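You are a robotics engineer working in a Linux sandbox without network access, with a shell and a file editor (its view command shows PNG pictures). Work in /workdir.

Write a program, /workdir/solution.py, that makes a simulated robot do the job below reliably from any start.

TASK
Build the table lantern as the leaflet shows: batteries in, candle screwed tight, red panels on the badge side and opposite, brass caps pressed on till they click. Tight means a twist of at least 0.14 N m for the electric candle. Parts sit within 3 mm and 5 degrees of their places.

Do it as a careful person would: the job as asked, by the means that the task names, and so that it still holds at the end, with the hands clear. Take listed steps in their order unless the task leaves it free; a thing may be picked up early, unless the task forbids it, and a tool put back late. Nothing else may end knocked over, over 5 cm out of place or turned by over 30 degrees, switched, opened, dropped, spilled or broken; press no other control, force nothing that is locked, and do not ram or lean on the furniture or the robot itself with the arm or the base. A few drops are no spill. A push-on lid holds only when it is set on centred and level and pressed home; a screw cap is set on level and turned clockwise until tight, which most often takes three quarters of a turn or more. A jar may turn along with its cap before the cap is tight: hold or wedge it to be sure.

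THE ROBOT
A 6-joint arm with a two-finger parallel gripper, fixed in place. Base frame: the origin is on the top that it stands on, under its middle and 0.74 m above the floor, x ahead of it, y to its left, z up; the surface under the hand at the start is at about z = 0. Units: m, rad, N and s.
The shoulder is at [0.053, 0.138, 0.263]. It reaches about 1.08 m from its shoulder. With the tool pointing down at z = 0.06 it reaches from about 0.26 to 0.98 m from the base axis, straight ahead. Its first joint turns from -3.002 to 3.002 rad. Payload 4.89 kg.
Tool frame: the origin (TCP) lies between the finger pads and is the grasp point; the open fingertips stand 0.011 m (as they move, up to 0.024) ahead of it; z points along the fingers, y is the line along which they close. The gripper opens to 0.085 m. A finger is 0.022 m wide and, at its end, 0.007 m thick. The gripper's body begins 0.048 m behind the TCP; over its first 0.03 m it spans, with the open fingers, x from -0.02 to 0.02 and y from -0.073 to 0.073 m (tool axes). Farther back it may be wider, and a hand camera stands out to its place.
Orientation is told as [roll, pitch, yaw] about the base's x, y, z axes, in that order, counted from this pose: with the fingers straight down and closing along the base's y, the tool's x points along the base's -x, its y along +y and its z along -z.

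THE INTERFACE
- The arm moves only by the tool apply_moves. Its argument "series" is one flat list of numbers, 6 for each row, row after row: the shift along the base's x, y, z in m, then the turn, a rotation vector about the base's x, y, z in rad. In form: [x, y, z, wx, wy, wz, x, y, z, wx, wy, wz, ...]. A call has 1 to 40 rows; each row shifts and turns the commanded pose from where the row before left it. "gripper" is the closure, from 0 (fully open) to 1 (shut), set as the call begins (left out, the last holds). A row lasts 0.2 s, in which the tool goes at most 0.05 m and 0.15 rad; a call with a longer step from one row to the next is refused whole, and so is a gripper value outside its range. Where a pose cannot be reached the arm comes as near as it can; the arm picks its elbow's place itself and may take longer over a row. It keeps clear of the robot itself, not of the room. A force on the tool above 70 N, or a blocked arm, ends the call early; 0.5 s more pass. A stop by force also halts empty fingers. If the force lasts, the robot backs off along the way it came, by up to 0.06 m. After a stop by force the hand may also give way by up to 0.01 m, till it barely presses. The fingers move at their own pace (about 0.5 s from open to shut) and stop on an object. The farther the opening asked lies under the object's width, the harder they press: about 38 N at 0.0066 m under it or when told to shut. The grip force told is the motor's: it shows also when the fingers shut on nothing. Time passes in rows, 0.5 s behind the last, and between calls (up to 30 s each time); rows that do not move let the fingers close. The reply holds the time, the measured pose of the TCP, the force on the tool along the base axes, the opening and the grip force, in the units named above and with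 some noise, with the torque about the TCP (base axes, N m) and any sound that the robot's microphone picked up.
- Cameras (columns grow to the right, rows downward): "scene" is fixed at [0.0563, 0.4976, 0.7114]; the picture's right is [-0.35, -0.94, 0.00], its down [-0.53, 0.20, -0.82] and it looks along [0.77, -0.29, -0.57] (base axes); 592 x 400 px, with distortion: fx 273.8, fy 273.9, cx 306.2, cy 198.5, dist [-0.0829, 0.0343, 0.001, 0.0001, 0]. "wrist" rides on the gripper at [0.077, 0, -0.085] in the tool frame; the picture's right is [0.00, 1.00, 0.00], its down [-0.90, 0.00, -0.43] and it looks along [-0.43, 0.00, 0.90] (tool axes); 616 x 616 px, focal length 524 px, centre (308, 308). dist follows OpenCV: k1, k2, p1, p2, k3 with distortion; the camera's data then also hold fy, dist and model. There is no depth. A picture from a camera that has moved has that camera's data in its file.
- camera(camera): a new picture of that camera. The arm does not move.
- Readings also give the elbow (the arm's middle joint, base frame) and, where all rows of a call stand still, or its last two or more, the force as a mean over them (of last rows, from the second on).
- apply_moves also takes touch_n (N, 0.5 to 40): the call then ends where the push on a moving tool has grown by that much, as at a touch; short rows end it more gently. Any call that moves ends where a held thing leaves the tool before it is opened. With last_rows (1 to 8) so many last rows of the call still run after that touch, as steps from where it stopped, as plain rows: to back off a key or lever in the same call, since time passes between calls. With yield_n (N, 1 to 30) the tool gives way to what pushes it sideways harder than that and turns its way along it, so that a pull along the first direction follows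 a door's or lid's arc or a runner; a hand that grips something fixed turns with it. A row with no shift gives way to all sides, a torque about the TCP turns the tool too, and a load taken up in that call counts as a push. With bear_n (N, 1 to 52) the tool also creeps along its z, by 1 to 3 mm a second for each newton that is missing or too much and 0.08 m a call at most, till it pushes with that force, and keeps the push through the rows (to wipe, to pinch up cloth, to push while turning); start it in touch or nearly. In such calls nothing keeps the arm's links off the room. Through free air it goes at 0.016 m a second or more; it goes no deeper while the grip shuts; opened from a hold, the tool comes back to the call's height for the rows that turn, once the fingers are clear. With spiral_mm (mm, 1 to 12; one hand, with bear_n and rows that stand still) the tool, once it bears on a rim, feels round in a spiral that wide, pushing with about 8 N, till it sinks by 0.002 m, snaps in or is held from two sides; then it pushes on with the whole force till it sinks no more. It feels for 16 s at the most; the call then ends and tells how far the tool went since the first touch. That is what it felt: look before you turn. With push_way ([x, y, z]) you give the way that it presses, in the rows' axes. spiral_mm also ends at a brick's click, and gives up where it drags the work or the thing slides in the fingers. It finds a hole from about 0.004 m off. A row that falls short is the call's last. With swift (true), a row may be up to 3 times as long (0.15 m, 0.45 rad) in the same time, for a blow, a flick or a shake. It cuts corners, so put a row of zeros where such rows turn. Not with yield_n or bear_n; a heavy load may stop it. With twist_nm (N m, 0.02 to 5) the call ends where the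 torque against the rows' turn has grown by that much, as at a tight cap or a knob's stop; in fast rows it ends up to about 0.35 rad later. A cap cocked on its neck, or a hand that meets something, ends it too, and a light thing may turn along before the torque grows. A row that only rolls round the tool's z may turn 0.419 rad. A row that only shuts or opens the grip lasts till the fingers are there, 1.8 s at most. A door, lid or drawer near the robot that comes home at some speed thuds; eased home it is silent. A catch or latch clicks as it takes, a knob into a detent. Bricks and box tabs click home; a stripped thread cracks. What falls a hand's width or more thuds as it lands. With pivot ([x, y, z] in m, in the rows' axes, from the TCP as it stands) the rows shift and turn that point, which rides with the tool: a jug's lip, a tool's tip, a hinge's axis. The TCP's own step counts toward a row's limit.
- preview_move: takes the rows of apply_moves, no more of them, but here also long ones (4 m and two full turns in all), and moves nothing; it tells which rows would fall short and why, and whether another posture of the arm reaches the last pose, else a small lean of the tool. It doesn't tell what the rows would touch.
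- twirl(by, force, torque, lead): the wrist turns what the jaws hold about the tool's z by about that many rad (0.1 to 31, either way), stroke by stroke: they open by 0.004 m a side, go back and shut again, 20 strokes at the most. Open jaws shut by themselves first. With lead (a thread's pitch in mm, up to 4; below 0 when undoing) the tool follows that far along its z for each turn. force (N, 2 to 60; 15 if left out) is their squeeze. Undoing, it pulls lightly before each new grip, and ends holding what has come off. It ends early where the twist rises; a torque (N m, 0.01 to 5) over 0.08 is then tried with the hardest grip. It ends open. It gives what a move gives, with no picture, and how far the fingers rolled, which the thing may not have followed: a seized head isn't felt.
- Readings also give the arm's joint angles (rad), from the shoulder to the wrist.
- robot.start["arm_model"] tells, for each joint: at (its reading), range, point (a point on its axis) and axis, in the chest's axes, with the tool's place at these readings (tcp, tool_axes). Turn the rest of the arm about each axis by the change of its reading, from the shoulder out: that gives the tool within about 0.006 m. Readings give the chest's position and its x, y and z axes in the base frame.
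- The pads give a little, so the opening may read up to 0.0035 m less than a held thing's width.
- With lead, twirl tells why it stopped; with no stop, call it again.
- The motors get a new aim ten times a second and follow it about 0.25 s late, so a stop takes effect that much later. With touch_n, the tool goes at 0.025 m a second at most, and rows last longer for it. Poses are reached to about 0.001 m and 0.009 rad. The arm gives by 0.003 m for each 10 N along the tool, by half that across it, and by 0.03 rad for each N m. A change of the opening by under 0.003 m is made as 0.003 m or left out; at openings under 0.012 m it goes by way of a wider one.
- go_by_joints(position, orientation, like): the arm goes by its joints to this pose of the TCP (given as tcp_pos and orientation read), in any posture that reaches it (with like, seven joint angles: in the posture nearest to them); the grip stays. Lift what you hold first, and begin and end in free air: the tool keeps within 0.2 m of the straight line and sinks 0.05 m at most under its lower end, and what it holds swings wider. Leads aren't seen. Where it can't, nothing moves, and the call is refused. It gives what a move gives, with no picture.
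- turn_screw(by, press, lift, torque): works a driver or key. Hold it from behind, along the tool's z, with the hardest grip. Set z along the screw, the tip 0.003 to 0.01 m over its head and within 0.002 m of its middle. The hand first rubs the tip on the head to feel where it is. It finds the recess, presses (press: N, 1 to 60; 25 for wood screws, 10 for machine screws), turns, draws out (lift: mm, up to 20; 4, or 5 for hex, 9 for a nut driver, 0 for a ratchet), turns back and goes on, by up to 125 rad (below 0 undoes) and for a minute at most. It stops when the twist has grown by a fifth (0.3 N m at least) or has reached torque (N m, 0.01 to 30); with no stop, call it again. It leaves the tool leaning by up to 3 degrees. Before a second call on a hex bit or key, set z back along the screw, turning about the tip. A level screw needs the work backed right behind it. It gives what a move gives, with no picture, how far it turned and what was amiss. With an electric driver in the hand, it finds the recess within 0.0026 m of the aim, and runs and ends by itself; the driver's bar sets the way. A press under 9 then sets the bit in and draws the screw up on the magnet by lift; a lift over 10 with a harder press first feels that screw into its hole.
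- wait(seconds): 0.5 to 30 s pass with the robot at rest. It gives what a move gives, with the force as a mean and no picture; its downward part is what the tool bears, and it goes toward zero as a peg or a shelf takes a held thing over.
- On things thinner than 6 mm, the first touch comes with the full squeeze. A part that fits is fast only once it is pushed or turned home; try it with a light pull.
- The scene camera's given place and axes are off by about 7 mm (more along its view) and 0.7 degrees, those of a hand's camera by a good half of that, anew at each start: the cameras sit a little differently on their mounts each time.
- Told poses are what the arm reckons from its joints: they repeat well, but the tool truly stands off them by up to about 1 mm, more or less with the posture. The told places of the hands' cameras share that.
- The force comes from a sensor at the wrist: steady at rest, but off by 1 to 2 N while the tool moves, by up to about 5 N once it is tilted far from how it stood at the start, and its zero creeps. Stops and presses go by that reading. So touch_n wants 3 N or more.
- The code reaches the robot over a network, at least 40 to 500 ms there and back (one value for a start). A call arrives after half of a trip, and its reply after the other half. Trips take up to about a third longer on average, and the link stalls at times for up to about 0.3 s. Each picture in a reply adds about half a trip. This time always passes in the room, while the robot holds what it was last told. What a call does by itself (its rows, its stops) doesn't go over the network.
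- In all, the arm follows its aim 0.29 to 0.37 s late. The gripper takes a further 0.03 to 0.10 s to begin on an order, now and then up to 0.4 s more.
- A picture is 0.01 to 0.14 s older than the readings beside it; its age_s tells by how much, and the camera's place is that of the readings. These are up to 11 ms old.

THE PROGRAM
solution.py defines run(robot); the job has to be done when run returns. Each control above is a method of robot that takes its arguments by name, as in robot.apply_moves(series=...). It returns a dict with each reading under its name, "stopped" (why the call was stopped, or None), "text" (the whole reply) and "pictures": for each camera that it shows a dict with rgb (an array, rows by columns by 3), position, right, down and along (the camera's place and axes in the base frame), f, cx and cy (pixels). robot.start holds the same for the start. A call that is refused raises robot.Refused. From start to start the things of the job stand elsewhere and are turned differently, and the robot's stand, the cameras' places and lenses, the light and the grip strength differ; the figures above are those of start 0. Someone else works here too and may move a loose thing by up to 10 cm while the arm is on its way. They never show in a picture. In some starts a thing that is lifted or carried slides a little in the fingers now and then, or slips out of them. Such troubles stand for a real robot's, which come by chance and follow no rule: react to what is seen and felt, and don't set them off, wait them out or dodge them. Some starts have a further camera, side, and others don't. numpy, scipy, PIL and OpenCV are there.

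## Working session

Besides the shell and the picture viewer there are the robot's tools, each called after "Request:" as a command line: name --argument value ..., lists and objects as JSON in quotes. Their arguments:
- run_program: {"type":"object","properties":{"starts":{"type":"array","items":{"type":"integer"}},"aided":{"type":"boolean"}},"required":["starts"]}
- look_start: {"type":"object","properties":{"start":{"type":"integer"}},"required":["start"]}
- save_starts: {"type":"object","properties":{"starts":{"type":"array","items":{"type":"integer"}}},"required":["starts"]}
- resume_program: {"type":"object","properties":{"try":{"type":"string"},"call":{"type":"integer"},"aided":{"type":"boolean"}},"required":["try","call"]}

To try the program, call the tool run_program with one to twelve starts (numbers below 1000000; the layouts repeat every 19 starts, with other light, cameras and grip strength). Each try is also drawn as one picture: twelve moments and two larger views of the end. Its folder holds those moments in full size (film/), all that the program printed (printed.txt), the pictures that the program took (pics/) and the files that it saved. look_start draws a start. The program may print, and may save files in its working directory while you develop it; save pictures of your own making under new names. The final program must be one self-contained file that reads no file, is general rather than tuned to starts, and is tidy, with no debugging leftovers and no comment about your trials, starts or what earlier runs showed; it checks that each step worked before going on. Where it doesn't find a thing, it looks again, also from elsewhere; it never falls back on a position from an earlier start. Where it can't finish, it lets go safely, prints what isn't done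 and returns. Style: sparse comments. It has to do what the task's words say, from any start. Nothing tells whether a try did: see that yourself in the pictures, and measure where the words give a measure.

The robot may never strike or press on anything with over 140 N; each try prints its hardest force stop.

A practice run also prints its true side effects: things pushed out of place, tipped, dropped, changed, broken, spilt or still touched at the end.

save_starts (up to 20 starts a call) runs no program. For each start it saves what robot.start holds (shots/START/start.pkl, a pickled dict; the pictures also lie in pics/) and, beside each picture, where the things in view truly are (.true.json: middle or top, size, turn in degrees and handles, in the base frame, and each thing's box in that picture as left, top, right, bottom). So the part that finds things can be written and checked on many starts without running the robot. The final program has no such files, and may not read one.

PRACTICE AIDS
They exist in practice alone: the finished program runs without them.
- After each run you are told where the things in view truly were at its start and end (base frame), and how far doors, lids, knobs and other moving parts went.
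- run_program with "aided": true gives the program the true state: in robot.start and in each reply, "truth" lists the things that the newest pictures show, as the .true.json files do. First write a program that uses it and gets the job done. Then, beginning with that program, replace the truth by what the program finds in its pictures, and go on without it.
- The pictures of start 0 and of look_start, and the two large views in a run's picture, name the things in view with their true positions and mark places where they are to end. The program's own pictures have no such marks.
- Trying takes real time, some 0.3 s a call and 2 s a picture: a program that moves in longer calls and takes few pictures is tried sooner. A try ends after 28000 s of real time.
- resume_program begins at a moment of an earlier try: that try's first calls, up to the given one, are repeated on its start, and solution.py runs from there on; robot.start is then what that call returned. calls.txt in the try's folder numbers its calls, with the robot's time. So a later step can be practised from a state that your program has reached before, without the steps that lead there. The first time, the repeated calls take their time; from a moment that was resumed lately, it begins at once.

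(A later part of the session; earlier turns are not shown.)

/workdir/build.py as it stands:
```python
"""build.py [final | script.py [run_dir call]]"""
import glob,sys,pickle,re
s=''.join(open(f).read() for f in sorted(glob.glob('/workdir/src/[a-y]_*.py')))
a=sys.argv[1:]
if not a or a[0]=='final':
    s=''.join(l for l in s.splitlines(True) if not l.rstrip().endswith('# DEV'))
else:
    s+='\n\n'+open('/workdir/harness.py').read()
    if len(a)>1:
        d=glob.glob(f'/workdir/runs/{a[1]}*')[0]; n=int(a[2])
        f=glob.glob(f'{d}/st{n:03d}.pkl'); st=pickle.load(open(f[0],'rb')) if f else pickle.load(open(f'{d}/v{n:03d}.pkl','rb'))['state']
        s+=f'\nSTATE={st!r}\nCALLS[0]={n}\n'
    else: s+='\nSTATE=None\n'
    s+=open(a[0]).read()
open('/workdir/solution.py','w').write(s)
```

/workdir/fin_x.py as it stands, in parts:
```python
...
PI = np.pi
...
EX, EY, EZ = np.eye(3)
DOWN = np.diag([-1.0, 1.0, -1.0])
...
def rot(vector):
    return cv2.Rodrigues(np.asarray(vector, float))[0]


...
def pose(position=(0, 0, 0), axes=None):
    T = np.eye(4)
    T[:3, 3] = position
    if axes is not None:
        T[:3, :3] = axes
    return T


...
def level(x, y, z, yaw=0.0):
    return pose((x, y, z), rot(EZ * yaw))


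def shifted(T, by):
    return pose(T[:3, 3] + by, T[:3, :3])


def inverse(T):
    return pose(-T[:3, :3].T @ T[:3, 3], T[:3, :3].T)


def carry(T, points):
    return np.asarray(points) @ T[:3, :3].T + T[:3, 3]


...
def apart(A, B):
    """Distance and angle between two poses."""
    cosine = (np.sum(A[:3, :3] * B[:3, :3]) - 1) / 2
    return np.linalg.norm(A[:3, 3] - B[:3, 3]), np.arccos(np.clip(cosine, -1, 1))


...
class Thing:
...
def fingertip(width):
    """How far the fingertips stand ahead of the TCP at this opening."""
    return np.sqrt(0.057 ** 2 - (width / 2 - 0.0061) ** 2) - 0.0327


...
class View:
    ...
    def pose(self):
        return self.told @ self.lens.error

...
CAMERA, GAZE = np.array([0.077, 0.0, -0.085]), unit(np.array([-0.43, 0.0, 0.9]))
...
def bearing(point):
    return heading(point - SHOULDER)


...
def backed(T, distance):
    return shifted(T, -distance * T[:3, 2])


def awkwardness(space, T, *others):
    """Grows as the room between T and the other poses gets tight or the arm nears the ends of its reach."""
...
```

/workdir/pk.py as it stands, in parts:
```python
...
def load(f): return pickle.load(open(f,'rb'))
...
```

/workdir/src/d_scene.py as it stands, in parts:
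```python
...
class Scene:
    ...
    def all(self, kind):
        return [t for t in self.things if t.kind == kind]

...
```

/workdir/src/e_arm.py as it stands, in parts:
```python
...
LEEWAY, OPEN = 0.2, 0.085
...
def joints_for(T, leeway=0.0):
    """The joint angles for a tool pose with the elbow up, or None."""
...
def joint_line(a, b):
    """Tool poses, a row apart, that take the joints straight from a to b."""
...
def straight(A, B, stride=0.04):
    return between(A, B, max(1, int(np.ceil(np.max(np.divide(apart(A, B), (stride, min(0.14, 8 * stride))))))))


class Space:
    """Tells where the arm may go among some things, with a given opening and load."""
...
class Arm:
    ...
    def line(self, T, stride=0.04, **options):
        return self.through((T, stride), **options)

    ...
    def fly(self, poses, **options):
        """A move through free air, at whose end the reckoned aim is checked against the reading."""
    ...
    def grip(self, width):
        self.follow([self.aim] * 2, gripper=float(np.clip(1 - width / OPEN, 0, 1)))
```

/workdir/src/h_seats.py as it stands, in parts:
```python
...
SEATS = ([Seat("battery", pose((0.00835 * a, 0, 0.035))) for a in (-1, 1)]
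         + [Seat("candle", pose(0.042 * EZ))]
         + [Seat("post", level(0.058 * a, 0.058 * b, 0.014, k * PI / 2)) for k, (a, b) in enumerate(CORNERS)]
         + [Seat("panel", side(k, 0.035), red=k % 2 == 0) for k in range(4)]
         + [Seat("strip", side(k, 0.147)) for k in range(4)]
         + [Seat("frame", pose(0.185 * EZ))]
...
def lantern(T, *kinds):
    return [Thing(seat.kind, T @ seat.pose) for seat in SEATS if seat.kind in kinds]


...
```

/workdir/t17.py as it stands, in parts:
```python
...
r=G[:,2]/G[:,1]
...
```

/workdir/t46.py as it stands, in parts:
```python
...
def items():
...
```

```bash
cd /workdir && cat harness.py; cat src/f_worker.py; cat src/b_parts.py; ls shots | head -3; head -c 900 shots/0/pics/*scene.true.json
```

```text
# ---- development harness
import pickle, time, base64, zlib, traceback
np.set_printoptions(suppress=True, linewidth=200, precision=2)
CALLS = [0]
VERBOSE = [False]
def desc(T): return f'({T[0,3]*1e3:.1f},{T[1,3]*1e3:.1f},{T[2,3]*1e3:.1f}) yaw {np.degrees(heading(T[:3,0] if abs(T[2,2])>.7 else T[:3,2])):.1f} tilt {np.degrees(np.arccos(np.clip(T[2,2],-1,1))):.1f}'
def diff(T): return 'd(%.1f,%.1f,%.1f)mm r(%.0f,%.0f,%.0f)' % (*T[:3,3]*1e3, *rotvec(T[:3,:3])*1e3)
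T0 = time.time()
def log(*a): print(f'[{CALLS[0]} {time.time()-T0:.0f}s]', *[f'{x:.3g}' if isinstance(x, float) else x for x in a], file=LOG, flush=True)
LOG = open('log.txt', 'w')
RAW = open('raw.txt', 'w')
class Counted:
    def __init__(s, robot): s._r = robot; s.start = robot.start; s.Refused = robot.Refused; s.truth = None
    def __getattr__(s, name):
        def call(**k):
            r = getattr(s._r, name)(**k); CALLS[0] += 1
            s.truth = r.get('truth', s.truth)
            if 'tcp_pos' in r:
                ser = np.array(k.get('series', [0]*6)).reshape(-1, 6)
                print(CALLS[0], name[:5], len(ser), ser.sum(0)*1e3, {a: b for a, b in k.items() if a != 'series'}, 't', r['time_s'], np.array(r['tcp_pos'])*1e3, r['orientation'], 'F', r['contact_force'], 'M', r['torque'], 'w', r['width'], r['grasp_force'], r['stopped'], '|', ' '.join(l for l in r['text'].split('\n') if not l.startswith(('time_s', 'tcp_pos', 'orientation', 'contact_force', 'torque', 'width', 'grasp_force', 'joint angles', 'elbow', 'chest'))), file=RAW, flush=True)
            return r
        return call
_snap = Worker.snap
def snap(self):
    v = _snap(self); v.call = CALLS[0]
    pickle.dump(dict(jpg=cv2.imencode('.jpg', v.rgb, [1, 98, cv2.IMWRITE_JPEG_SAMPLING_FACTOR, cv2.IMWRITE_JPEG_SAMPLING_FACTOR_444])[1], told=v.told, tool=v.tool, width=self.arm.width, f=v.focal, mid=v.middle, state=state(self), truth=self.arm.robot.truth), open('v%03d.pkl' % CALLS[0], 'wb'))
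    tr = self.arm.robot.truth
    if tr and self.held:
        tr = tr['things'] if isinstance(tr, dict) else tr
        c = [t for t in tr if self.held.kind in t['name'] and 'rack' not in t['name'] and 'holder' not in t['name'] and 'centre' in t]
        if c:
            t = min(c, key=lambda t: np.linalg.norm(self.held.centre - t['centre'])); d = (t['centre'] - self.held.centre) * 1e3
            log('  true' if np.linalg.norm(d) < 2.2 else '  TRUE', d.round(1), 'tilt', t['tilt'])
    return v
Worker.snap = snap
def state(w):
    th = w.scene.things
    L = lambda v: v.tolist() if isinstance(v, (np.ndarray, np.generic)) else SEATS.index(v) if isinstance(v, Seat) else v
    return dict(err=w.lens.error.tolist(), cast=w.lens.cast.tolist(), z=float(w.scene.z), outline=L(w.scene.table.outline), aim=w.arm.aim.tolist(), held=th.index(w.held) if w.held in th else None, hold=None if w.hold is None else w.hold.tolist(),
        things=[{k: L(v) for k, v in t.__dict__.items() if k != 'shape'} for t in th], extra={k: L(v) for k, v in w.__dict__.items() if isinstance(v, (bool, int, float, str, np.ndarray)) and k != 'hold'},
        chores=[c.__name__ for c in w.chores], due={k: L(v) for k, v in w.leaflet_due.items()}, last_seen={k: L(v) for k, v in w.last_seen.items()})
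def save(w):
    pickle.dump(state(w), open('st%03d.pkl' % CALLS[0], 'wb'))
def restore(w, s):
    w.lens.error, w.lens.cast, w.scene.table.z, w.arm.aim = np.array(s['err']), np.array(s['cast'], np.float32), s['z'], np.array(s['aim'])
    w.scene.things = []; A = lambda d: {k: np.array(v) if isinstance(v, list) else v for k, v in d.items()}
    for d in s['things']:
        t = Thing(d['kind'], None); t.__dict__.update(A(d)); w.scene.things.append(t)
        if t.seat is not None: t.seat = SEATS[t.seat]
    w.base = (w.scene.all('base') or [None])[0]; w.held = None if s['held'] is None else w.scene.things[s['held']]; w.hold = None if s['hold'] is None else np.array(s['hold'])
    if s.get('outline'): w.scene.table.outline = cv2.boxPoints(cv2.minAreaRect(np.array(s['outline'], np.float32)))
    elif w.scene.all('post rack'):
        P = w.scene.all('post rack')[0].pose; P = level(*P[:3, 3], wrap(heading(P[:3, 1]), PI))
        w.scene.table.outline = carry(P, [(-.27, -.75, 0), (.31, -.75, 0), (.31, .33, 0), (-.27, .33, 0)])[:, :2].astype(np.float32)
    w.__dict__.update(A(s.get('extra', {}))); w.chores = [getattr(w, c) for c in s['chores']]; w.last_seen = A(s['last_seen']); w.leaflet_due = A(s.get('due', {}))


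# ---------------------------------------------------------------- moving and looking

CAMERA, GAZE = np.array([0.077, 0.0, -0.085]), unit(np.array([-0.43, 0.0, 0.9]))
# stages of survey poses: distance from the arm's axis, pitch of the tool, bearings in degrees
SURVEY = (((0.40, 0.44, (17, 50)), (0.60, 0.12, (45, 27, 9))),
          ((0.60, 0.12, (-9, -27)),),
          ((0.60, 0.12, (-45,)), (0.40, 0.44, (-50, -17))))


def bearing(point):
    return heading(point - SHOULDER)


class Worker:
    """The arm with its camera and what is known of the things around it."""

    def __init__(self, robot):
        self.arm, self.lens, self.scene = Arm(robot), Lens(), Scene((), Table())
        self.held, self.hold = None, None

    def space(self, *ignored):
        load = carry(self.hold, self.held.shape.cloud) if self.held else NO_LOAD
        return Space(self.scene.but(self.held, *ignored), self.scene.z, self.arm.width, load)

    def go(self, T):
        space = self.space()
        route = space.route(self.arm.aim, T) or space.winding_route(self.arm.aim, T)
        if route is None:
            raise Blocked("no free way for the arm")
        legs = [joint_line(a, b) for a, b in zip(route, route[1:])]
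        self.arm.fly([P for leg in legs for P in leg + leg[-1:]][:-1])

    def withdraw(self):
        spot = self.arm.aim[:3, 3]
        for T in (self.arm.aim, pose(spot, rot(EZ * bearing(spot)) @ DOWN)):
            if raised(T, 0.42, True) is not None:
                return self.go(tool_at(raised(T, 0.42, True)))
        raise Blocked("no free way up")

    def open_to(self, width):
        """Sets the opening of the empty fingers, first rising clear of anything that they would meet."""
        if Space(self.scene.things, self.scene.z, width).gap(self.arm.aim) < 0.004:
            self.withdraw()
        self.arm.grip(width)

    def snap(self):
        picture = self.arm.robot.camera(camera="wrist")["pictures"]["wrist"]
        if self.held:
            self.held.pose = self.arm.tool @ self.hold
        return View(picture, self.lens, self.arm.tool, self.arm.width, [copy.copy(self.held)] if self.held else [])

    def look(self, points, distance, earlier=(), ignored=(), slant=0.0):
        """A view of the points from a free place, and from another side than the earlier views."""
        target, space, here = points.mean(0), self.space(), joints_for(self.arm.aim)
        others, options = self.scene.but(self.held, *ignored), []
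        for far, lean, yaw in itertools.product((1, 1.3, 1.7), (0, 0.3, 0.6), np.arange(12) * PI / 6):
            axes = rot(EZ * bearing(target)) @ rot(-EY * lean) @ rot(EZ * yaw) @ rot(-EY * slant) @ DOWN
            eye = target - far * distance * axes @ GAZE
            T = pose(eye - axes @ CAMERA, axes)
            q = joints_for(T)
            if q is not None:
                alike = max((unit(target - v.pose[:3, 3]) @ axes @ GAZE for v in earlier), default=0)
                travel = 0 if here is None else np.abs(q - here).max()
                hidden = covered(eye, points, others).mean()
                options.append((far + lean + 0.1 * travel + 4 * hidden + 8 * max(alike - 0.8, 0), T))
        for _, T in sorted(options, key=lambda o: o[0]):
            if space.gap(T) > 0.015 and space.route(self.arm.aim, T):
                self.go(T)
                return self.snap()
        raise Blocked("no place to look from")

    def survey(self, arcs, offset):
        """Views of the work area from above, from those poses that are free."""
        views = []
        for radius, pitch, bearings in arcs:
            for angle in np.radians(bearings) + offset:
                spot = SHOULDER[:2] + radius * np.array([np.cos(angle), np.sin(angle)])
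                T = pose((*spot, 0.42), rot(EZ * angle) @ rot(EY * pitch) @ DOWN)
                if self.space().gap(T) > 0.005 and self.space().route(self.arm.aim, T):
                    self.go(T)
                    views.append(self.snap())
        return views


CORNERS = ((-1, -1), (1, -1), (1, 1), (-1, 1))
RACK_SLOTS = (np.arange(4) - 1.5) * 0.055


def base_shape():
    s = Shape(3.5).patch((0, 0, 35), 75 * EX, 75 * EY).solid((-75, -75, 0), (75, 75, 35))
    s.solid((-78, -78, 0), (78, 78, 10)).circle((0, 0, 55), 19.65).drum(35, 55, 19.5)
    for a, b in CORNERS:
        s.patch((58 * a, 58 * b, 35), 6.05 * EX, 6.05 * EY)
    for a in (-1, 1):
        s.patch((8.35 * a, 0, 55), 7.27 * EX, 7.27 * EY)
    return s


def frame_shape():
    s = Shape().solid((-48, -7, 39), (48, 7, 51)).solid((-47, -6, 0), (47, 6, 12))
    s.patch((0, 0, 12), 73 * EX, 73 * EY).patch((0, 0, 0), 73 * EY, 73 * EX)
    for a in (-1, 1):
        s.patch((0, 26.5 * a, 12), 47 * EX, 20.5 * EY).patch((0, 26.5 * a, 0), 20.5 * EY, 47 * EX)
        s.solid((42 * a - 5, -6, 12), (42 * a + 5, 6, 40))
        s.solid((60 * a - 13, -73, 0), (60 * a + 13, 73, 12)).solid((-73, 60 * a - 13, 0), (73, 60 * a + 13, 12))
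    for a, b in CORNERS:
        s.circle((58 * a, 58 * b, 12), 4.5)
    return s


def post_shape():
    """The grooves open toward +x and +y."""
    s = Shape(2.5).lathe([(171, 3.9), (191.8, 3.9), (194, 1.9)]).circle((0, 0, 194), 1.9)
    s.drum(171, 191.8, 3.9).drum(171, 194, 1.9).block((-5.8, -5.8, 0), (5.8, 5.8, 21))
    g = 2.75
    section = [(-9, -9), (9, -9), (9, -g), (4, -g), (4, g), (9, g), (9, 9), (g, 9), (g, 4), (-g, 4), (-g, 9), (-9, 9)]
    for k, corner in enumerate(section):
        s.line((*section[k - 1], 171), (*corner, 171), EZ)
    s.spacing = 7
    for a, b in CORNERS:
        s.line((9 * a, 9 * b, 21), (9 * a, 9 * b, 171), a * EX, b * EY)
    for a in (-g, g):
        s.line((9, a, 21), (9, a, 171), EX).line((a, 9, 21), (a, 9, 171), EY)
    return s.solid((-9, -9, 21), (9, 9, 171))


def candle_shape():
    s = Shape(3).lathe([(0, 24), (68.5, 24)]).lathe([(70, 3), (78, 5.6), (94.5, 0.7)])
    s.circle((0, 0, 0), 24, -1, True).circle((0, 0, 0), 20, -1).circle((0, 0, 70), 23, 1, True)
    return s.drum(0, 68.5, 24).drum(0, 70, 22.5).drum(70, 86, 3).drum(70, 95, 0.6)


def cap_shape():
    dome = [(12.2 + 8.9 * np.sin(a), 8.9 * np.cos(a)) for a in np.linspace(0, 1.55, 12)]
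    s = Shape(1.5).lathe([(0, 8.9)] + dome).circle((0, 0, 0), 8.9, -1, True).circle((0, 0, 0), 4, -1)
    return s.circle((0, 0, 12), 8.9, 0, True).drum(0, 13, 8.9).drum(0, 18, 6.5).drum(0, 20.7, 2.5)


def battery_shape():
    s = Shape(1.6).lathe([(0, 6.95), (48.6, 6.85)]).circle((0, 0, 0), 6.9, -1, True).circle((0, 0, 34.8), 6.85, 0, True)
    s.circle((0, 0, 48.9), 6.55, 1, True).circle((0, 0, 50.1), 2.4, 1, True)
    return s.drum(0, 48.9, 6.85).drum(0, 50.3, 2.5)


def leaflet_shape():
    """The sheet leans back from its lower edge on the x axis toward +y."""
    low, high = np.array([0, 0, 5]), np.array([0, 149, 264])
    s = Shape(8, berth=4).patch((low + high) / 2, 210 * EX, (high - low) / 2)
    s.line(high - 210 * EX, high + 210 * EX, EZ).solid((-209, 0, 0), (209, 175, 4))
    for t in np.arange(1, 11) / 10:
        s.solid((-209, 149 * t + 1, 0), (209, 175 if t < 0.15 else 153, 4 + 259 * t))
    return s


def slab(length, width, height, spacing=4.0, foot=True):
    return Shape(spacing, least=9 if foot else 2).block((-length / 2, -width / 2, 0), (length / 2, width / 2, height), foot)


def rack_top_shape():
    s = Shape(3).patch((0, 0, 0), 105 * EX, 64 * EY).solid((-105, -64, -14), (105, 64, 0))
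    for x in RACK_SLOTS / MM:
        s.patch((x, 0, 0), 3 * EX, 54.5 * EY)
    return s


SHAPES = {
    "base": base_shape(), "frame": frame_shape(), "post": post_shape(), "candle": candle_shape(),
    "cap": cap_shape(), "battery": battery_shape(), "leaflet": leaflet_shape(),
    "panel": slab(107, 5, 112), "strip": slab(107, 5, 37, 3),
    "post rack": slab(210, 40, 26, 5, False), "panel rack": slab(210, 128, 18, 5, False),
    "strip rack": slab(210, 128, 14, 5, False), "holder": slab(80, 32, 16, 4, False),
}
RACK_TOP = rack_top_shape()
FRAME_HANDLE = Shape(2).block((-47.4, -6.4, 39.6), (47.4, 6.4, 50.4))


class Assembly(Shape):
    """Shapes at their seats, as one."""

    def __init__(self, members):
        super().__init__()
        self.members = [(shape, seat, inverse(seat)) for shape, seat in members]
        self.bounds = members[0][0].bounds

    def outline(self, eye):
        parts = []
        for shape, seat, back in self.members:
            points, tangents, facing = shape.outline(carry(back, eye))
            parts.append((carry(seat, points), tangents @ seat[:3, :3].T, facing))
        return [np.concatenate(p) for p in zip(*parts)]

    def hides(self, eye, points, grow):
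        return np.any([shape.hides(carry(back, eye), carry(back, points), grow) for shape, _, back in self.members], 0)


class Thing:
    def __init__(self, kind, place):
        self.kind, self.shape, self.pose = kind, SHAPES[kind], place
        self.seat = None
        self.red = self.secured = self.astray = False

    @property
    def way_up(self):
        return self.pose[:3, 2] if self.upright else EZ

    @property
    def centre(self):
        return carry(self.pose, np.mean(self.shape.bounds, axis=0))

    @property
    def upright(self):
        return self.pose[2, 2] > 0.9


def fingertip(width):
    """How far the fingertips stand ahead of the TCP at this opening."""
    return np.sqrt(0.057 ** 2 - (width / 2 - 0.0061) ** 2) - 0.0327


@functools.cache
def hand_shape(width):
    """What the fingers hide from the camera at an opening given in mm."""
    s, tip = Shape(), fingertip(width * MM) / MM
    for side in (-1, 1):
        for x, inner, outer, back, front in ((11, 1, 7, 38, 0), (12, 3, 14, 45, 7), (19, 1, 32, 90, 40)):
            y = sorted((side * (width / 2 + inner), side * (width / 2 + outer)))
            s.solid((-x, y[0], tip - back), (x, y[1], tip - front))
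    return s
0
1
10
{"time_s": 0.0, "things": [{"name": "lantern base", "centre": [0.537, 0.071, 0.028], "size": [0.156, 0.156, 0.055], "yaw": 45.0, "tilt": 0, "foot_top_z": [0.0, 0.055], "box": [348, 239, 407, 294]}, {"name": "lantern battery", "centre": [0.58, -0.055, 0.025], "size": [0.014, 0.014, 0.05], "yaw": 46.0, "tilt": 0, "foot_top_z": [0.0, 0.051], "box": [400, 238, 406, 251]}, {"name": "lantern battery", "centre": [0.489, 0.206, 0.025], "size": [0.014, 0.014, 0.05], "yaw": -169.0, "tilt": 0, "foot_top_z": [0.0, 0.051], "box": [345, 281, 352, 294]}, {"name": "grooved post", "centre": [0.596, 0.257, 0.102], "size": [0.018, 0.018, 0.194], "yaw": 45.0, "tilt": 0, "foot_top_z": [0.005, 0.199], "box": [315, 225, 324, 270]}, {"name": "grooved post", "centre": [0.635, 0.295, 0.102], "size": [0.018, 0.018, 0.194], "yaw": 135.0, "tilt": 0, "foot_top_z": [0.005, 0.199], "box": [298, 220, 307, 263]}, {"name"
```

```bash
cd /workdir && cat > insp.py <<'E'
def run(robot):
    arm = Arm(robot); seen = []
    def note(r):
        tr = r.get('truth') or []
        tr = tr['things'] if isinstance(tr, dict) else tr
        for t in tr:
            if 'centre' in t and not any(s['name'] == t['name'] and np.linalg.norm(np.subtract(s['centre'], t['centre'])) < .005 for s in seen): seen.append(t)
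    note(robot.camera(camera='scene'))
    b = next(t for t in seen if t['name'] == 'lantern base'); B = level(*b['centre'][:2], b['foot_top_z'][0], np.radians(b['yaw']))
    want = dict(battery=2, candle=1, post=4, panel=4, strip=4, frame=1, cap=4)
    mine = lambda k: [t for t in seen if k in t['name'] and 'rack' not in t['name'] and 'holder' not in t['name']]
    for (x, y), lean in [((0, 0), .44), ((.05, 0), .44), ((0, .06), .44), ((0, -.06), .44), ((-.05, 0), .44), ((0, 0), 0), ((0, .06), 0), ((0, -.06), 0), ((.06, 0), 0)]:
        if all(len(mine(k)) >= n for k, n in want.items()): break
        target = B[:3, 3] + (x, y, .21); axes = rot(EZ * bearing(target)) @ rot(-EY * lean) @ DOWN
        eye = target - .2 * axes @ GAZE; T = pose(eye - axes @ CAMERA, axes); T[2, 3] = max(T[2, 3], B[2, 3] + .29)
        q = joints_for(T)
        if q is None: continue
        arm.fly(joint_line(joints_for(arm.aim, LEEWAY), q)); note(robot.camera(camera='wrist'))
    for k, n in want.items():
        print(k, f'{len(mine(k))}/{n}', *[('R' * ('red' in t['name']) + '(%.0f,%.0f,%.0f t%d)' % (*carry(inverse(B), np.array(t['centre'])) * 1e3, t['tilt'])) for t in mine(k)])
E
python3 build.py insp.py
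```

```text
(no output)
```

Request:
resume_program --try "060_start1019" --call 535 --aided true

```text
start 1019: the program ran to its end; ended at 1388 s after 19 calls; force stops 0; side effects: none; picture: runs/061_start1019/film.png
truly, at the start (base frame, m): lantern base middle [0.721, -0.385, 0.048], turned 85.0 degrees; lantern battery middle [0.665, -0.246, 0.045], turned 69.0 degrees; lantern battery middle [0.653, -0.173, 0.045], turned -110.0 degrees; grooved post middle [0.54, -0.148, 0.122], turned 90.0 degrees; grooved post middle [0.54, -0.092, 0.122], turned 180.0 degrees; grooved post middle [0.54, -0.038, 0.122], turned 90.0 degrees; grooved post middle [0.54, 0.017, 0.122], turned 0.0 degrees; red paper panel middle [0.58, -0.665, 0.08], turned 180.0 degrees; lattice strip middle [0.745, -0.663, 0.043], turned 180.0 degrees; blue paper panel middle [0.58, -0.61, 0.08], turned -180.0 degrees; lattice strip middle [0.745, -0.608, 0.043], turned 180.0 degrees; red paper panel middle [0.58, -0.555, 0.08], turned 180.0 degrees; lattice strip middle [0.745, -0.553, 0.043], turned 180.0 degrees; blue paper panel middle [0.58, -0.495, 0.08], turned -180.0 degrees; lattice strip middle [0.745, -0.498, 0.043], turned 180.0 degrees; lantern top frame middle [0.707, 0.007, 0.045], turned -61.0 degrees
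truly, at the end (base frame, m): lantern base middle [0.721, -0.359, 0.048], turned 85.0 degrees; grooved post middle [0.774, -0.422, 0.131], turned 85.0 degrees; grooved post middle [0.784, -0.306, 0.131], turned 175.0 degrees; grooved post middle [0.659, -0.412, 0.131], turned -5.0 degrees; grooved post middle [0.668, -0.296, 0.131], turned -94.0 degrees; red paper panel middle [0.779, -0.364, 0.111], turned 85.0 degrees; lattice strip middle [0.779, -0.364, 0.186], turned 85.0 degrees; blue paper panel middle [0.716, -0.417, 0.111], turned -4.0 degrees; lattice strip middle [0.716, -0.417, 0.186], turned -4.0 degrees; red paper panel middle [0.664, -0.355, 0.111], turned -95.0 degrees; lattice strip middle [0.726, -0.301, 0.186], turned 176.0 degrees; blue paper panel middle [0.726, -0.301, 0.111], turned 175.0 degrees; lattice strip middle [0.664, -0.355, 0.186], turned -95.0 degrees; lantern top frame middle [0.722, -0.359, 0.23], turned -95.0 degrees; electric candle middle [0.721, -0.359, 0.103], turned -102.0 degrees; corner cap middle [0.784, -0.306, 0.228], turned -50.0 degrees
battery 2/2 (-9,-1,60 t2) (8,-0,60 t0)
candle 1/1 (0,-0,83 t0)
post 4/4 (-58,-58,111 t0) (58,-58,111 t0) (-58,57,111 t0) (58,58,111 t0)
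panel 4/4 R(0,-58,91 t0) (-58,-0,91 t0) R(-1,57,91 t0) (58,0,91 t0)
strip 4/4 (0,-58,166 t0) (-58,-0,166 t0) (58,0,166 t0) (-1,57,166 t0)
frame 1/1 (0,-1,210 t0)
cap 1/4 (58,-58,208 t0)
```

```bash
cd /workdir; python3 - <<'E'
import pickle,glob,collections
for d in ['runs/055_start189']:
    for f in sorted(glob.glob(d+'/v*.pkl'))[-26:]:
        t=pickle.load(open(f,'rb'))['truth']
        if isinstance(t,dict): keys=list(t); t=t['things']
        else: keys=None
        print(f[-8:],keys,len(t),[ (x['centre'],x['tilt']) for x in t if 'cap' in x['name']], [x for x in t if 'centre' not in x][:2])
E
```

```text
v449.pkl None 16 [] []
v455.pkl None 16 [] []
v473.pkl None 16 [] []
v475.pkl None 16 [] []
v478.pkl None 16 [] []
v481.pkl None 16 [] []
v483.pkl None 16 [] []
v485.pkl None 16 [] []
v487.pkl None 16 [] []
v490.pkl None 16 [] []
v492.pkl None 16 [] []
v494.pkl None 16 [] []
v496.pkl None 16 [] []
v498.pkl None 16 [] []
v500.pkl None 16 [] []
v502.pkl None 16 [] []
v504.pkl None 16 [] []
v506.pkl None 16 [] []
v508.pkl None 16 [] []
v510.pkl None 16 [] []
v512.pkl None 16 [] []
v515.pkl None 16 [] []
v522.pkl None 16 [] []
v528.pkl None 16 [] []
v544.pkl None 16 [] []
v546.pkl None 16 [] []
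```

```bash
cd /workdir && sed -n 58,420p src/j_handler.py; sed -n 1,38p src/h_seats.py
```

```text
    def check_grip(self):
        if self.held and self.grip_lost:
            part, self.held = self.held, None
            part.pose = self.arm.tool @ self.hold
            self.forget(part)
            raise Trouble(f"the {part.kind} slipped out of the fingers")

    def see_hold(self, view):
        """Corrects how the part sits in the fingers, also where a flat-sided one has slid between them."""
        part, tool, others = self.held, view.tool, self.scene.but(self.held)
        pads = backed(tool, 0.01 - fingertip(self.held_width))
        found = fit(part.shape, part.pose, [view], (0.001, 0.0005, 0.0003, 0.004, 0.02, 0.004), others, pads, 0.002)
        log('  hold', diff(inverse(pads) @ found.pose @ inverse(part.pose) @ pads), found.score, found.count)  # DEV
        if part.kind not in ROUND:
            steps = 15 if found.score > 0.15 else 55
            swung = [shifted(pads @ turned(EY, 0.02 * k) @ inverse(pads) @ part.pose, -0.008 * EZ) for k in range(-steps, steps + 1)]
            slid = max((fit(part.shape, T, [view], (0.001, 0.0005, 0.001, 0.004, 0.02, 0.004), others, pads, 0.002)
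                        for T in likeliest(part.shape, swung, [view], others, 0.012, 0.001, [EZ])[:4]),
                       key=lambda f: f.support)
            if slid.support > found.support + 0.75:
                log('  SLID', diff(inverse(pads) @ slid.pose @ inverse(part.pose) @ pads), slid.score, slid.count)  # DEV
                found = slid
        if found.score > 0.4:
            part.pose, self.hold = found.pose, inverse(tool) @ found.pose

    def release(self):
        arm = self.arm
        self.held, self.base_checked = None, False
        arm.grip(self.held_width + 0.008)
        arm.fly(straight(arm.aim, backed(arm.tool, RETREAT), 0.02))

    def over(self, goal, height):
        """The tool's pose with the held part this far over the goal."""
        return shifted(goal, height * EZ) @ inverse(self.hold)

    def height_over(self, goal):
        return (self.arm.tool @ self.hold - goal)[2, 3]

    def lower(self, goal, *stages):
        """Lowers the held part through these heights, each with its stride, until it meets something."""
        gentle = 6 if self.held.kind in PLATES else 10
        self.arm.through(*[(self.over(goal, height), stride) for height, stride in stages], touch_n=gentle)
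        log('  lower', diff(inverse(goal) @ self.arm.tool @ self.hold), self.arm.force)  # DEV

    def enter(self, goal, inside, feel_round):
        """Lowers the held part past the rim of its seat. Returns whether it got below that height."""
        self.lower(goal, (self.height_over(goal) - 0.002, 0.002), (inside - 0.007, 0.002))
        if feel_round and self.height_over(goal) > inside:
            self.check_grip()
            self.arm.follow([self.arm.aim] * 2, bear_n=8, spiral_mm=3, push_way=[0.0, 0.0, -1.0])
            log('  spiral', diff(inverse(goal) @ self.arm.tool @ self.hold), self.arm.force)  # DEV
        return self.height_over(goal) < inside

    def bring_home(self, goal):
        """Takes a part that has entered its seat to the bottom. Returns whether it is deep enough to be let go."""
        kind = self.held.kind
        if kind != "battery" and self.height_over(goal) > 0.003 and not self.grip_lost:
            self.lower(goal, (0.002, 0.005), (-0.008, 0.002))
        if kind in ROUND and self.height_over(goal) > 0.003 and not self.grip_lost:
            self.push(self.over(goal, 0), 30 if kind == "battery" else 12, lambda: self.height_over(goal) < 0.001)
        return kind in ROUND or self.grip_lost or self.height_over(goal) < (0.02 if kind in PLATES else 0.007)

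    def push(self, target, limit, arrived):
        """Bears down by steps, steering against the arm's sideways give, until arrived() or the force limit."""
        arm, idle = self.arm, self.arm.force[2]
        for _ in range(80):
            if arrived() or arm.force[2] - idle > limit:
                break
            if arm.shift(np.r_[0.6 * (target - arm.tool)[:2, 3], -0.0025]):
                break
            log('    push', (arm.tool - target)[:3, 3] * 1e3, arm.force)  # DEV
        done = arrived()
        arm.line(arm.tool, 0.005)
        return done

    def aim_at(self, place, height):
        """Hovers over a place on the lantern until a picture agrees, and returns that place as seen."""
        for _ in range(3):
            self.arm.line(self.over(self.base.pose @ place, height), 0.005, touch_n=6)
            self.check_grip()
            view = self.snap()
            self.see_hold(view.without_load())
            if apart(self.held.pose, self.base.pose @ place)[1] > 0.3:
                raise Trouble(f"the {self.held.kind} has turned in the fingers")
            seen = self.see_lantern(view)
            self.move_lantern(seen)
            if near(self.held.pose, shifted(seen @ place, height * EZ), 0.004, 0.04):
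                break
        return seen @ place

    def insert(self, seats):
        """Puts the held part into one of these seats, or down again if this grip won't do."""
        part = self.held
        entry, clear = ENTRY[part.kind], CLEAR[part.kind]
        _, k, goal = self.planner(part).putting([self.base.pose @ seat.pose for seat in seats], clear + HEADROOM,
                                                inverse(self.hold), self.held_width, 0.002)
        if goal is None or abs(self.hold[1, 2]) > 0.1:
            self.set_down()
            raise Trouble(f"the {part.kind} has to be taken anew")
        place = inverse(self.base.pose) @ goal
        log('PUT', SEATS.index(seats[k]), joints_for(self.over(goal, 0)))  # DEV
        self.tried.append(self.over(goal, 0))
        self.go(self.over(goal, clear + HEADROOM))
        hover = entry if part.kind == "candle" else clear
        for attempt in range(3):
            goal = self.aim_at(place, hover + 0.006)
            self.arm.clicked = False
            if self.enter(goal, INSIDE[part.kind], attempt > 0 or part.kind == "candle") and self.bring_home(goal):
                part.seat, part.pose = seats[k], self.base.pose @ place
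                part.secured = part.kind not in ROUND and not self.grip_lost and abs(self.height_over(goal)) < 0.0015
                return self.release()
            hover = entry if self.height_over(goal) < entry + 0.003 else max(clear, self.height_over(goal))
        self.arm.line(self.over(goal, clear + HEADROOM), 0.005)
        self.set_down()
        raise Trouble(f"the {part.kind} does not go into its seat")

    def set_down(self, place=None):
        """Puts the held part at this place, or else where it can rest."""
        arm, part, planner = self.arm, self.held, self.planner(self.held)
        for places in (planner.resting_places() if place is None else [place], planner.as_it_lies(planner.free_spots())):
            goal = planner.putting(places, 0.03, inverse(self.hold), self.held_width, 0.002)[2]
            if goal is not None:
                break
        else:
            raise Trouble(f"nowhere to put the {part.kind} down")
        log('DOWN', desc(goal))  # DEV
        self.tried += [goal, self.over(goal, 0)]
        self.go(self.over(goal, 0.03))
        foot = np.r_[Thing(part.kind, goal).centre[:2], self.scene.z + 0.005]
        for rack in self.scene.all("panel rack") + self.scene.all("strip rack"):
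            if rack.shape.distance(carry(inverse(rack.pose), [foot]))[0] < 0:
                self.put_in_slot(rack, goal)
                return
        self.check_grip()
        self.see_hold(self.snap().without_load())
        arm.through((self.over(goal, 0.005), 0.005), (self.over(goal, -0.008), 0.001), touch_n=4)
        log('  down', diff(inverse(goal) @ arm.tool @ self.hold), arm.force)  # DEV
        part.pose = goal
        self.release()
        if part.kind not in ROUND:
            self.withdraw()
            self.forget(part)

    def put_in_slot(self, rack, goal):
        """Stands the held plate in a slot of a rack, and sees how it leans there."""
        part, top = self.held, rack.pose @ pose(rack.shape.bounds[1][2] * EZ)
        for attempt in range(3):
            self.arm.line(self.over(goal, 0.022), 0.005, touch_n=6)
            self.check_grip()
            view = self.snap()
            self.see_hold(view.without_load())
            seen = fit(RACK_TOP, top, [view], (0.002, 0.002, 0.0002, 0, 0, 0.01), self.scene.but(rack), reach=0.003)
            log('  rack', diff(inverse(top) @ seen.pose), seen.score, seen.count)  # DEV
            aim = seen.pose @ inverse(top) @ goal if seen.support > 1.5 else goal
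            if self.enter(aim, 0.006, attempt > 0):
                break
        part.pose = goal
        self.release()
        views = [self.snap()]
        with contextlib.suppress(Blocked):
            views.append(self.look(carry(goal, part.shape.cloud), 0.25, views, [part]))
        found = fit_racked(part, views, self.scene.but(part))
        log('  racked', diff(inverse(goal) @ found.pose), found.score, found.count)  # DEV
        if found.score > least_score(part.kind):
            part.pose = found.pose
        else:
            self.forget(part)

    def shove(self, part, stroke):
        """Moves a fallen part with the fingertips."""
        arm, dragging = self.arm, len(stroke.poses) == 2
        log('SHOVE', part.kind, dragging, desc(part.pose), desc(stroke.poses[0]), desc(stroke.poses[-1]))  # DEV
        self.tried.append(stroke.tool)
        self.open_to(stroke.opening)
        self.go(stroke.approach[0])
        if not arm.line(stroke.approach[1], 0.005, touch_n=4) or dragging:
            touched = arm.line(shifted(stroke.tool, 0.008 * stroke.direction), 0.002, touch_n=4)
            log('  touched', bool(touched), (arm.tool - stroke.tool)[:3, 3] * 1e3, arm.force)  # DEV
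            if touched and dragging:
                arm.shift(-0.0025 * EZ)
                log('  bearing', arm.force)  # DEV
                arm.line(shifted(stroke.poses[1], (arm.aim - stroke.tool)[:3, 3]), 0.005, touch_n=15)
            elif touched and apart(arm.tool, stroke.tool)[0] < 0.007:
                arm.follow(stroke.poses)
        log('  shoved', (arm.tool - stroke.poses[-1])[:3, 3] * 1e3, arm.force)  # DEV
        arm.through((shifted(arm.aim, 0.008 * EZ), 0.002), (shifted(arm.aim, 0.04 * EZ), 0.01))
        self.forget(part)
        self.withdraw()

    def press(self, part):
        """Pushes a seated part home with the shut fingers."""
        arm = self.arm
        self.open_to(0)
        ridge = np.linspace(-0.015, 0.015, 31) if part.kind in ("panel", "strip", "frame") else np.zeros(1)
        top = carry(part.seat.pose, ridge[:, None] * EX + part.shape.bounds[1][2] * EZ)
        spot, space = carry(self.base.pose, top.mean(0)), self.space(part)
        rise = max(INSIDE[part.kind] + 0.008, HEADROOM) * EZ
        for lean in (0, 0.12, 0.24, 0.36):
            axes = rot(EZ * bearing(spot)) @ rot(-EY * lean)
            poses = [backed(pose(spot - 0.009 * EZ, axes @ rot(EZ * yaw) @ DOWN), fingertip(0) + 0.009)
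                     for yaw in np.arange(12) * PI / 6]
            costs = [awkwardness(space, T, shifted(T, rise)) + 0.05 * apart(T, arm.aim)[1] for T in poses]
            if min(costs) < np.inf:
                break
        else:
            raise Trouble(f"no way to press on the {part.kind}")
        touching = inverse(self.base.pose) @ poses[np.argmin(costs)]
        self.go(shifted(self.base.pose @ touching, rise))
        self.move_lantern(self.see_lantern(self.snap()))
        touching = self.base.pose @ touching

        def proud():
            ahead = carry(inverse(arm.tool) @ self.base.pose, top)
            return ahead[np.all(np.abs(ahead[:, :2]) < (0.011, 0.007), axis=1), 2].min(initial=1) - fingertip(0)

        def home():
            if part.kind == "cap":
                return arm.clicked and proud() < 0.0016
            return proud() < (0.0003 if part.kind == "battery" else 0.001)

        arm.through((shifted(touching, 0.015 * EZ), 0.004), (shifted(touching, -0.008 * EZ), 0.0015), touch_n=4)
        log('PRESS', part.kind, lean, proud() * 1e3)  # DEV
        present = proud() > -0.004
        done = present and (home() or self.push(touching, 50 if part.kind in ROUND else 20, home) or proud() < 0.0012)
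        log('  pressed', done, proud() * 1e3)  # DEV
        arm.fly(straight(arm.aim, shifted(touching, rise), 0.01))
        if not present:
            self.felt_empty.append(part.seat)
            self.forget(part)
        if not done:
            raise Trouble(f"the {part.kind} is not home")

    def screw(self, candle):
        """Turns the candle clockwise, stroke by stroke, until it holds the twist."""
        arm, grip, opening = self.arm, grips(candle)[0], 0.064
        self.open_to(opening)

        def stroke():
            space, spot = self.space(candle), carry(candle.pose, grip.tool[:3, 3])
            poses = [pose(spot, rot(-EZ * a) @ DOWN) for a in np.arange(52) * PI / 13]
            runs = [list(run) for free, run in itertools.groupby(poses, lambda T: space.gap(T) > 0.004) if free]
            if not runs or max(map(len, runs)) < 3:
                raise Trouble("no room to turn the candle")
            return max(runs, key=len)

        self.go(backed(stroke()[0], STANDOFF))
        self.move_lantern(self.see_lantern(self.snap()))
        way, total, twist = stroke(), 0.0, 0.0
        idle = arm.twist
        if not self.close_on(way[0], grip):
            self.forget(candle)
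            raise Trouble("the candle is not on its socket")
        while True:
            start = arm.reading["joint angles"][-1]
            sinking = [shifted(T, -THREAD_PITCH * k / 26 * EZ) for k, T in enumerate(way)]
            if arm.follow(sinking[1:], twist_nm=0.1):
                while twist < TIGHT and joints_for(way[-1])[5] - arm.reading["joint angles"][-1] > 0.07:
                    arm.follow([arm.aim @ turned(EZ, 0.06)])
                    twist = arm.twist - idle
                    log('  twist', total + arm.reading["joint angles"][-1] - start, twist)  # DEV
            total += arm.reading["joint angles"][-1] - start
            log('SCREW', total, arm.twist - idle, arm.force)  # DEV
            arm.grip(opening)
            if twist >= TIGHT or total > 8 * PI:
                break
            way = [shifted(T, (sinking[-1] - way[-1])[:3, 3]) for T in way]
            arm.fly(way[::-1])
            idle = arm.twist
            arm.grip(0)
        arm.fly(straight(arm.aim, backed(arm.aim, STANDOFF), 0.02))
        candle.pose = self.base.pose @ pose(0.0355 * EZ)
        if twist < TIGHT:
            raise Trouble("the candle does not tighten")

    def slide(self, thing, T):
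        """Draws the base or the leaflet over the table to this pose."""
        T = level(*T[:2, 3], thing.pose[2, 3], heading(T[:3, 0]))
        arm, move = self.arm, self.planner(thing).slide(T) or self.planner(thing).slide(T, margin=-0.003)
        if move is None:
            raise Trouble(f"no way to move the {thing.kind}")
        log('SLIDE', thing.kind, desc(thing.pose), desc(T))  # DEV
        self.tried.append(thing.pose @ move.grip.tool)
        self.open_to(move.opening)
        self.go(backed(thing.pose @ move.grip.tool, STANDOFF))
        if thing is self.base:
            self.move_lantern(self.see_lantern(self.snap()))
        if not self.close_on(thing.pose @ move.grip.tool, move.grip):
            if thing is not self.base:
                self.forget(thing)
            raise Trouble(f"the fingers missed the {thing.kind}")
        hold = inverse(arm.tool) @ thing.pose
        stopped = arm.line(T @ inverse(thing.pose) @ arm.aim, 0.004, touch_n=25 if thing is self.base else 8)
        reached = arm.tool @ hold
        thing.pose = level(*reached[:2, 3], self.scene.z, heading(reached[:3, 0]))
        log('  slid', desc(thing.pose), arm.force)  # DEV
        arm.grip(move.opening)
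        arm.fly(straight(arm.aim, backed(arm.tool, RETREAT), 0.02))
        if thing is not self.base:
            self.see_leaflet(thing)
        if stopped:
            raise Trouble(f"the {thing.kind} met something")

    def get_clear(self):
        """Backs the hand out of a tight spot after a step has failed."""
        arm, space = self.arm, self.space()
        if space.gap(arm.tool) < 0.003 or np.linalg.norm(arm.force) > 10:
            ways = [shifted(arm.tool, 0.04 * EZ)] + ([] if self.held else [backed(arm.tool, 0.04)])
            arm.line(max(ways, key=space.gap), 0.005, touch_n=20)


# ---------------------------------------------------------------- the lantern

class Seat:
    """A part's place in the base's frame."""

    def __init__(self, kind, place, red=False):
        self.kind, self.pose, self.red = kind, place, red


def side(k, z):
    """The middle of a side of the lantern; side 0 has the badge."""
    return turned(EZ, k * PI / 2) @ pose((0, -0.058, z))


# in the leaflet's order
SEATS = ([Seat("battery", pose((0.00835 * a, 0, 0.035))) for a in (-1, 1)]
         + [Seat("candle", pose(0.042 * EZ))]
         + [Seat("post", level(0.058 * a, 0.058 * b, 0.014, k * PI / 2)) for k, (a, b) in enumerate(CORNERS)]
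         + [Seat("panel", side(k, 0.035), red=k % 2 == 0) for k in range(4)]
         + [Seat("strip", side(k, 0.147)) for k in range(4)]
         + [Seat("frame", pose(0.185 * EZ))]
         + [Seat("cap", pose((0.058 * a, 0.058 * b, 0.1975))) for a, b in CORNERS])
NEEDED = collections.Counter(seat.kind for seat in SEATS)
# how far over its seat a part meets the rim, is surely past the rim, and is clear of the lantern
ENTRY = {"battery": 0.020, "candle": 0.013, "post": 0.021, "panel": 0.150, "strip": 0.038, "frame": 0.023, "cap": 0.0105}
INSIDE = {"battery": 0.0175, "candle": 0.009, "post": 0.013, "panel": 0.142, "strip": 0.030, "frame": 0.015, "cap": 0.0065}
CLEAR = {**ENTRY, "candle": 0.044, "panel": 0.173, "strip": 0.061}
HEADROOM = 0.025
THREAD_PITCH, TIGHT = 0.0032, 0.2
PATIENCE = 50


def lantern(T, *kinds):
    return [Thing(seat.kind, T @ seat.pose) for seat in SEATS if seat.kind in kinds]
```

```bash
cd /workdir && cat > insp.py <<'E'
def run(robot):
    arm = Arm(robot); seen = []
    def note(r):
        for t in r.get('truth') or []:
            if 'centre' in t and not any(s['name'] == t['name'] and np.linalg.norm(np.subtract(s['centre'], t['centre'])) < .005 for s in seen): seen.append(t)
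    note(robot.camera(camera='wrist')); note(robot.camera(camera='scene'))
    b = next(t for t in seen if t['name'] == 'lantern base'); B = level(*b['centre'][:2], b['foot_top_z'][0], np.radians(b['yaw']))
    want = dict(battery=2, candle=1, post=4, panel=4, strip=4, frame=1)
    mine = lambda k: [t for t in seen if k in t['name'] and 'rack' not in t['name'] and 'holder' not in t['name']]
    goto = lambda T: arm.fly(joint_line(joints_for(arm.aim, LEEWAY), joints_for(T)))
    for (x, y), lean in [((0, 0), .44), ((.05, 0), .44), ((0, .06), .44), ((0, -.06), .44), ((-.05, 0), .44), ((0, 0), 0), ((0, .06), 0), ((0, -.06), 0), ((.06, 0), 0)]:
        if all(len(mine(k)) >= n for k, n in want.items()): break
        target = B[:3, 3] + (x, y, .21); axes = rot(EZ * bearing(target)) @ rot(-EY * lean) @ DOWN
        eye = target - .2 * axes @ GAZE; T = pose(eye - axes @ CAMERA, axes); T[2, 3] = max(T[2, 3], B[2, 3] + .29)
        if joints_for(T) is None: continue
        goto(T); note(robot.camera(camera='wrist'))
    out = []
    for k, n in {**want, 'cap': 4}.items():
        e = []
        for t in mine(k):
            seats = [Thing(k, B @ s.pose).centre - .0065 * EZ * (k == 'candle') for s in SEATS if s.kind == k and s.red == ('red' in t['name'])]
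            e.append((cdist([t['centre']], seats).min() * 1e3, t['tilt']))
        out.append(f'{k} {len(e)}/{n}' + (' %.1fmm %ddeg' % tuple(np.max(e, 0)) if e else ''))
    print('; '.join(out))
    arm.grip(0); hs = []; space = Space(lantern(B, 'post', 'frame'), B[2, 3], 0.0)
    for s in SEATS[-4:]:
        spot = carry(B @ s.pose, .0207 * EZ)
        for lean in (0, .12, .24, .36):
            axes = rot(EZ * bearing(spot)) @ rot(-EY * lean)
            poses = [backed(pose(spot - 0.009 * EZ, axes @ rot(EZ * yaw) @ DOWN), fingertip(0) + 0.009) for yaw in np.arange(12) * PI / 6]
            costs = [awkwardness(space, T, shifted(T, .04 * EZ)) + 0.05 * apart(T, arm.aim)[1] for T in poses]
            if min(costs) < np.inf: break
        T = poses[np.argmin(costs)]
        goto(shifted(T, .04 * EZ)); arm.line(shifted(T, .007 * EZ), .01)
        arm.line(shifted(T, -.006 * EZ), .0005, touch_n=3)
        hs.append((arm.tool - T)[2, 3] * 1e3); arm.fly(straight(arm.aim, shifted(T, .04 * EZ), .02))
    print('cap tops over their clicked height, mm:', np.round(hs, 1), 'new click:', arm.clicked)
E
python3 build.py insp.py
```

```text
(no output)
```

Request:
resume_program --try "060_start1019" --call 535 --aided true

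```text
start 1019: the program ran to its end; ended at 1429 s after 37 calls; force stops 0; side effects: none; picture: runs/062_start1019/film.png
truly, at the start (base frame, m): lantern base middle [0.721, -0.385, 0.048], turned 85.0 degrees; lantern battery middle [0.665, -0.246, 0.045], turned 69.0 degrees; lantern battery middle [0.653, -0.173, 0.045], turned -110.0 degrees; grooved post middle [0.54, -0.148, 0.122], turned 90.0 degrees; grooved post middle [0.54, -0.092, 0.122], turned 180.0 degrees; grooved post middle [0.54, -0.038, 0.122], turned 90.0 degrees; grooved post middle [0.54, 0.017, 0.122], turned 0.0 degrees; red paper panel middle [0.58, -0.665, 0.08], turned 180.0 degrees; lattice strip middle [0.745, -0.663, 0.043], turned 180.0 degrees; blue paper panel middle [0.58, -0.61, 0.08], turned -180.0 degrees; lattice strip middle [0.745, -0.608, 0.043], turned 180.0 degrees; red paper panel middle [0.58, -0.555, 0.08], turned 180.0 degrees; lattice strip middle [0.745, -0.553, 0.043], turned 180.0 degrees; blue paper panel middle [0.58, -0.495, 0.08], turned -180.0 degrees; lattice strip middle [0.745, -0.498, 0.043], turned 180.0 degrees; lantern top frame middle [0.707, 0.007, 0.045], turned -61.0 degrees
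truly, at the end (base frame, m): lantern base middle [0.721, -0.359, 0.048], turned 85.0 degrees; grooved post middle [0.774, -0.422, 0.131], turned 85.0 degrees; grooved post middle [0.784, -0.306, 0.131], turned 175.0 degrees; grooved post middle [0.659, -0.412, 0.131], turned -5.0 degrees; grooved post middle [0.668, -0.296, 0.131], turned -95.0 degrees; red paper panel middle [0.779, -0.364, 0.111], turned 85.0 degrees; lattice strip middle [0.779, -0.364, 0.186], turned 85.0 degrees; blue paper panel middle [0.716, -0.417, 0.111], turned -4.0 degrees; lattice strip middle [0.716, -0.417, 0.186], turned -4.0 degrees; red paper panel middle [0.664, -0.355, 0.111], turned -95.0 degrees; lattice strip middle [0.726, -0.301, 0.186], turned 176.0 degrees; blue paper panel middle [0.726, -0.301, 0.111], turned 175.0 degrees; lattice strip middle [0.664, -0.355, 0.186], turned -95.0 degrees; lantern top frame middle [0.722, -0.359, 0.23], turned -95.0 degrees; electric candle middle [0.721, -0.359, 0.103], turned -102.0 degrees; corner cap middle [0.659, -0.412, 0.228], turned -124.0 degrees
battery 0/2; candle 1/1 0.0mm 0deg; post 4/4 0.9mm 0deg; panel 4/4 1.3mm 0deg; strip 4/4 1.4mm 0deg; frame 1/1 1.1mm 0deg; cap 1/4 0.4mm 0deg
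cap tops over their clicked height, mm: [0.8 0.7 0.7 0.9] new click: False
```

```bash
cd /workdir && sed -i "s/note(robot.camera(camera='wrist')); note(robot.camera(camera='scene'))/note(robot.start); note(robot.camera(camera='scene'))/" insp.py && python3 build.py insp.py
```

```text
(no output)
```

Request:
resume_program --try "059_start1012" --call 485 --aided true

```text
start 1012: the program ran to its end; ended at 1380 s after 18 calls; force stops 0; side effects: none; picture: runs/063_start1012/film.png
truly, at the start (base frame, m): lantern base middle [0.613, -0.31, 0.048], turned -173.0 degrees; lantern battery middle [0.796, -0.224, 0.045], turned 29.0 degrees; lantern battery middle [0.878, -0.162, 0.045], turned 173.0 degrees; grooved post middle [0.59, -0.148, 0.122], turned 90.0 degrees; grooved post middle [0.59, -0.092, 0.122], turned 180.0 degrees; grooved post middle [0.59, -0.038, 0.122], turned 90.0 degrees; grooved post middle [0.59, 0.017, 0.122], turned 0.0 degrees; red paper panel middle [0.63, -0.665, 0.08], turned 180.0 degrees; lattice strip middle [0.795, -0.663, 0.043], turned 180.0 degrees; blue paper panel middle [0.63, -0.61, 0.08], turned -180.0 degrees; lattice strip middle [0.795, -0.608, 0.043], turned 180.0 degrees; red paper panel middle [0.63, -0.555, 0.08], turned 180.0 degrees; lattice strip middle [0.795, -0.553, 0.043], turned 180.0 degrees; blue paper panel middle [0.63, -0.495, 0.08], turned -180.0 degrees; lattice strip middle [0.795, -0.498, 0.043], turned 180.0 degrees; lantern top frame middle [0.79, 0.117, 0.045], turned -105.0 degrees
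truly, at the end (base frame, m): lantern base middle [0.613, -0.309, 0.048], turned -173.0 degrees; grooved post middle [0.678, -0.36, 0.131], turned 97.0 degrees; grooved post middle [0.664, -0.245, 0.131], turned -173.0 degrees; grooved post middle [0.563, -0.374, 0.131], turned 7.0 degrees; grooved post middle [0.548, -0.259, 0.131], turned -83.0 degrees; red paper panel middle [0.621, -0.367, 0.111], turned 7.0 degrees; lattice strip middle [0.556, -0.317, 0.186], turned -83.0 degrees; blue paper panel middle [0.671, -0.302, 0.111], turned 97.0 degrees; red paper panel middle [0.607, -0.252, 0.111], turned -173.0 degrees; lattice strip middle [0.621, -0.367, 0.186], turned 7.0 degrees; blue paper panel middle [0.555, -0.317, 0.111], turned -83.0 degrees; lantern top frame middle [0.613, -0.309, 0.23], turned 7.0 degrees; electric candle middle [0.613, -0.309, 0.103], turned -83.0 degrees; corner cap middle [0.548, -0.259, 0.228], turned -112.0 degrees; corner cap middle [0.678, -0.36, 0.228], turned -112.0 degrees; corner cap middle [0.664, -0.245, 0.228], turned 113.0 degrees
battery 2/2 1.8mm 2deg; candle 1/1 0.0mm 0deg; post 4/4 0.8mm 0deg; panel 4/4 1.2mm 0deg; strip 4/4 1.3mm 0deg; frame 1/1 0.5mm 0deg; cap 1/4 0.6mm 0deg
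cap tops over their clicked height, mm: [1.  0.9 1.  1.2] new click: False
```

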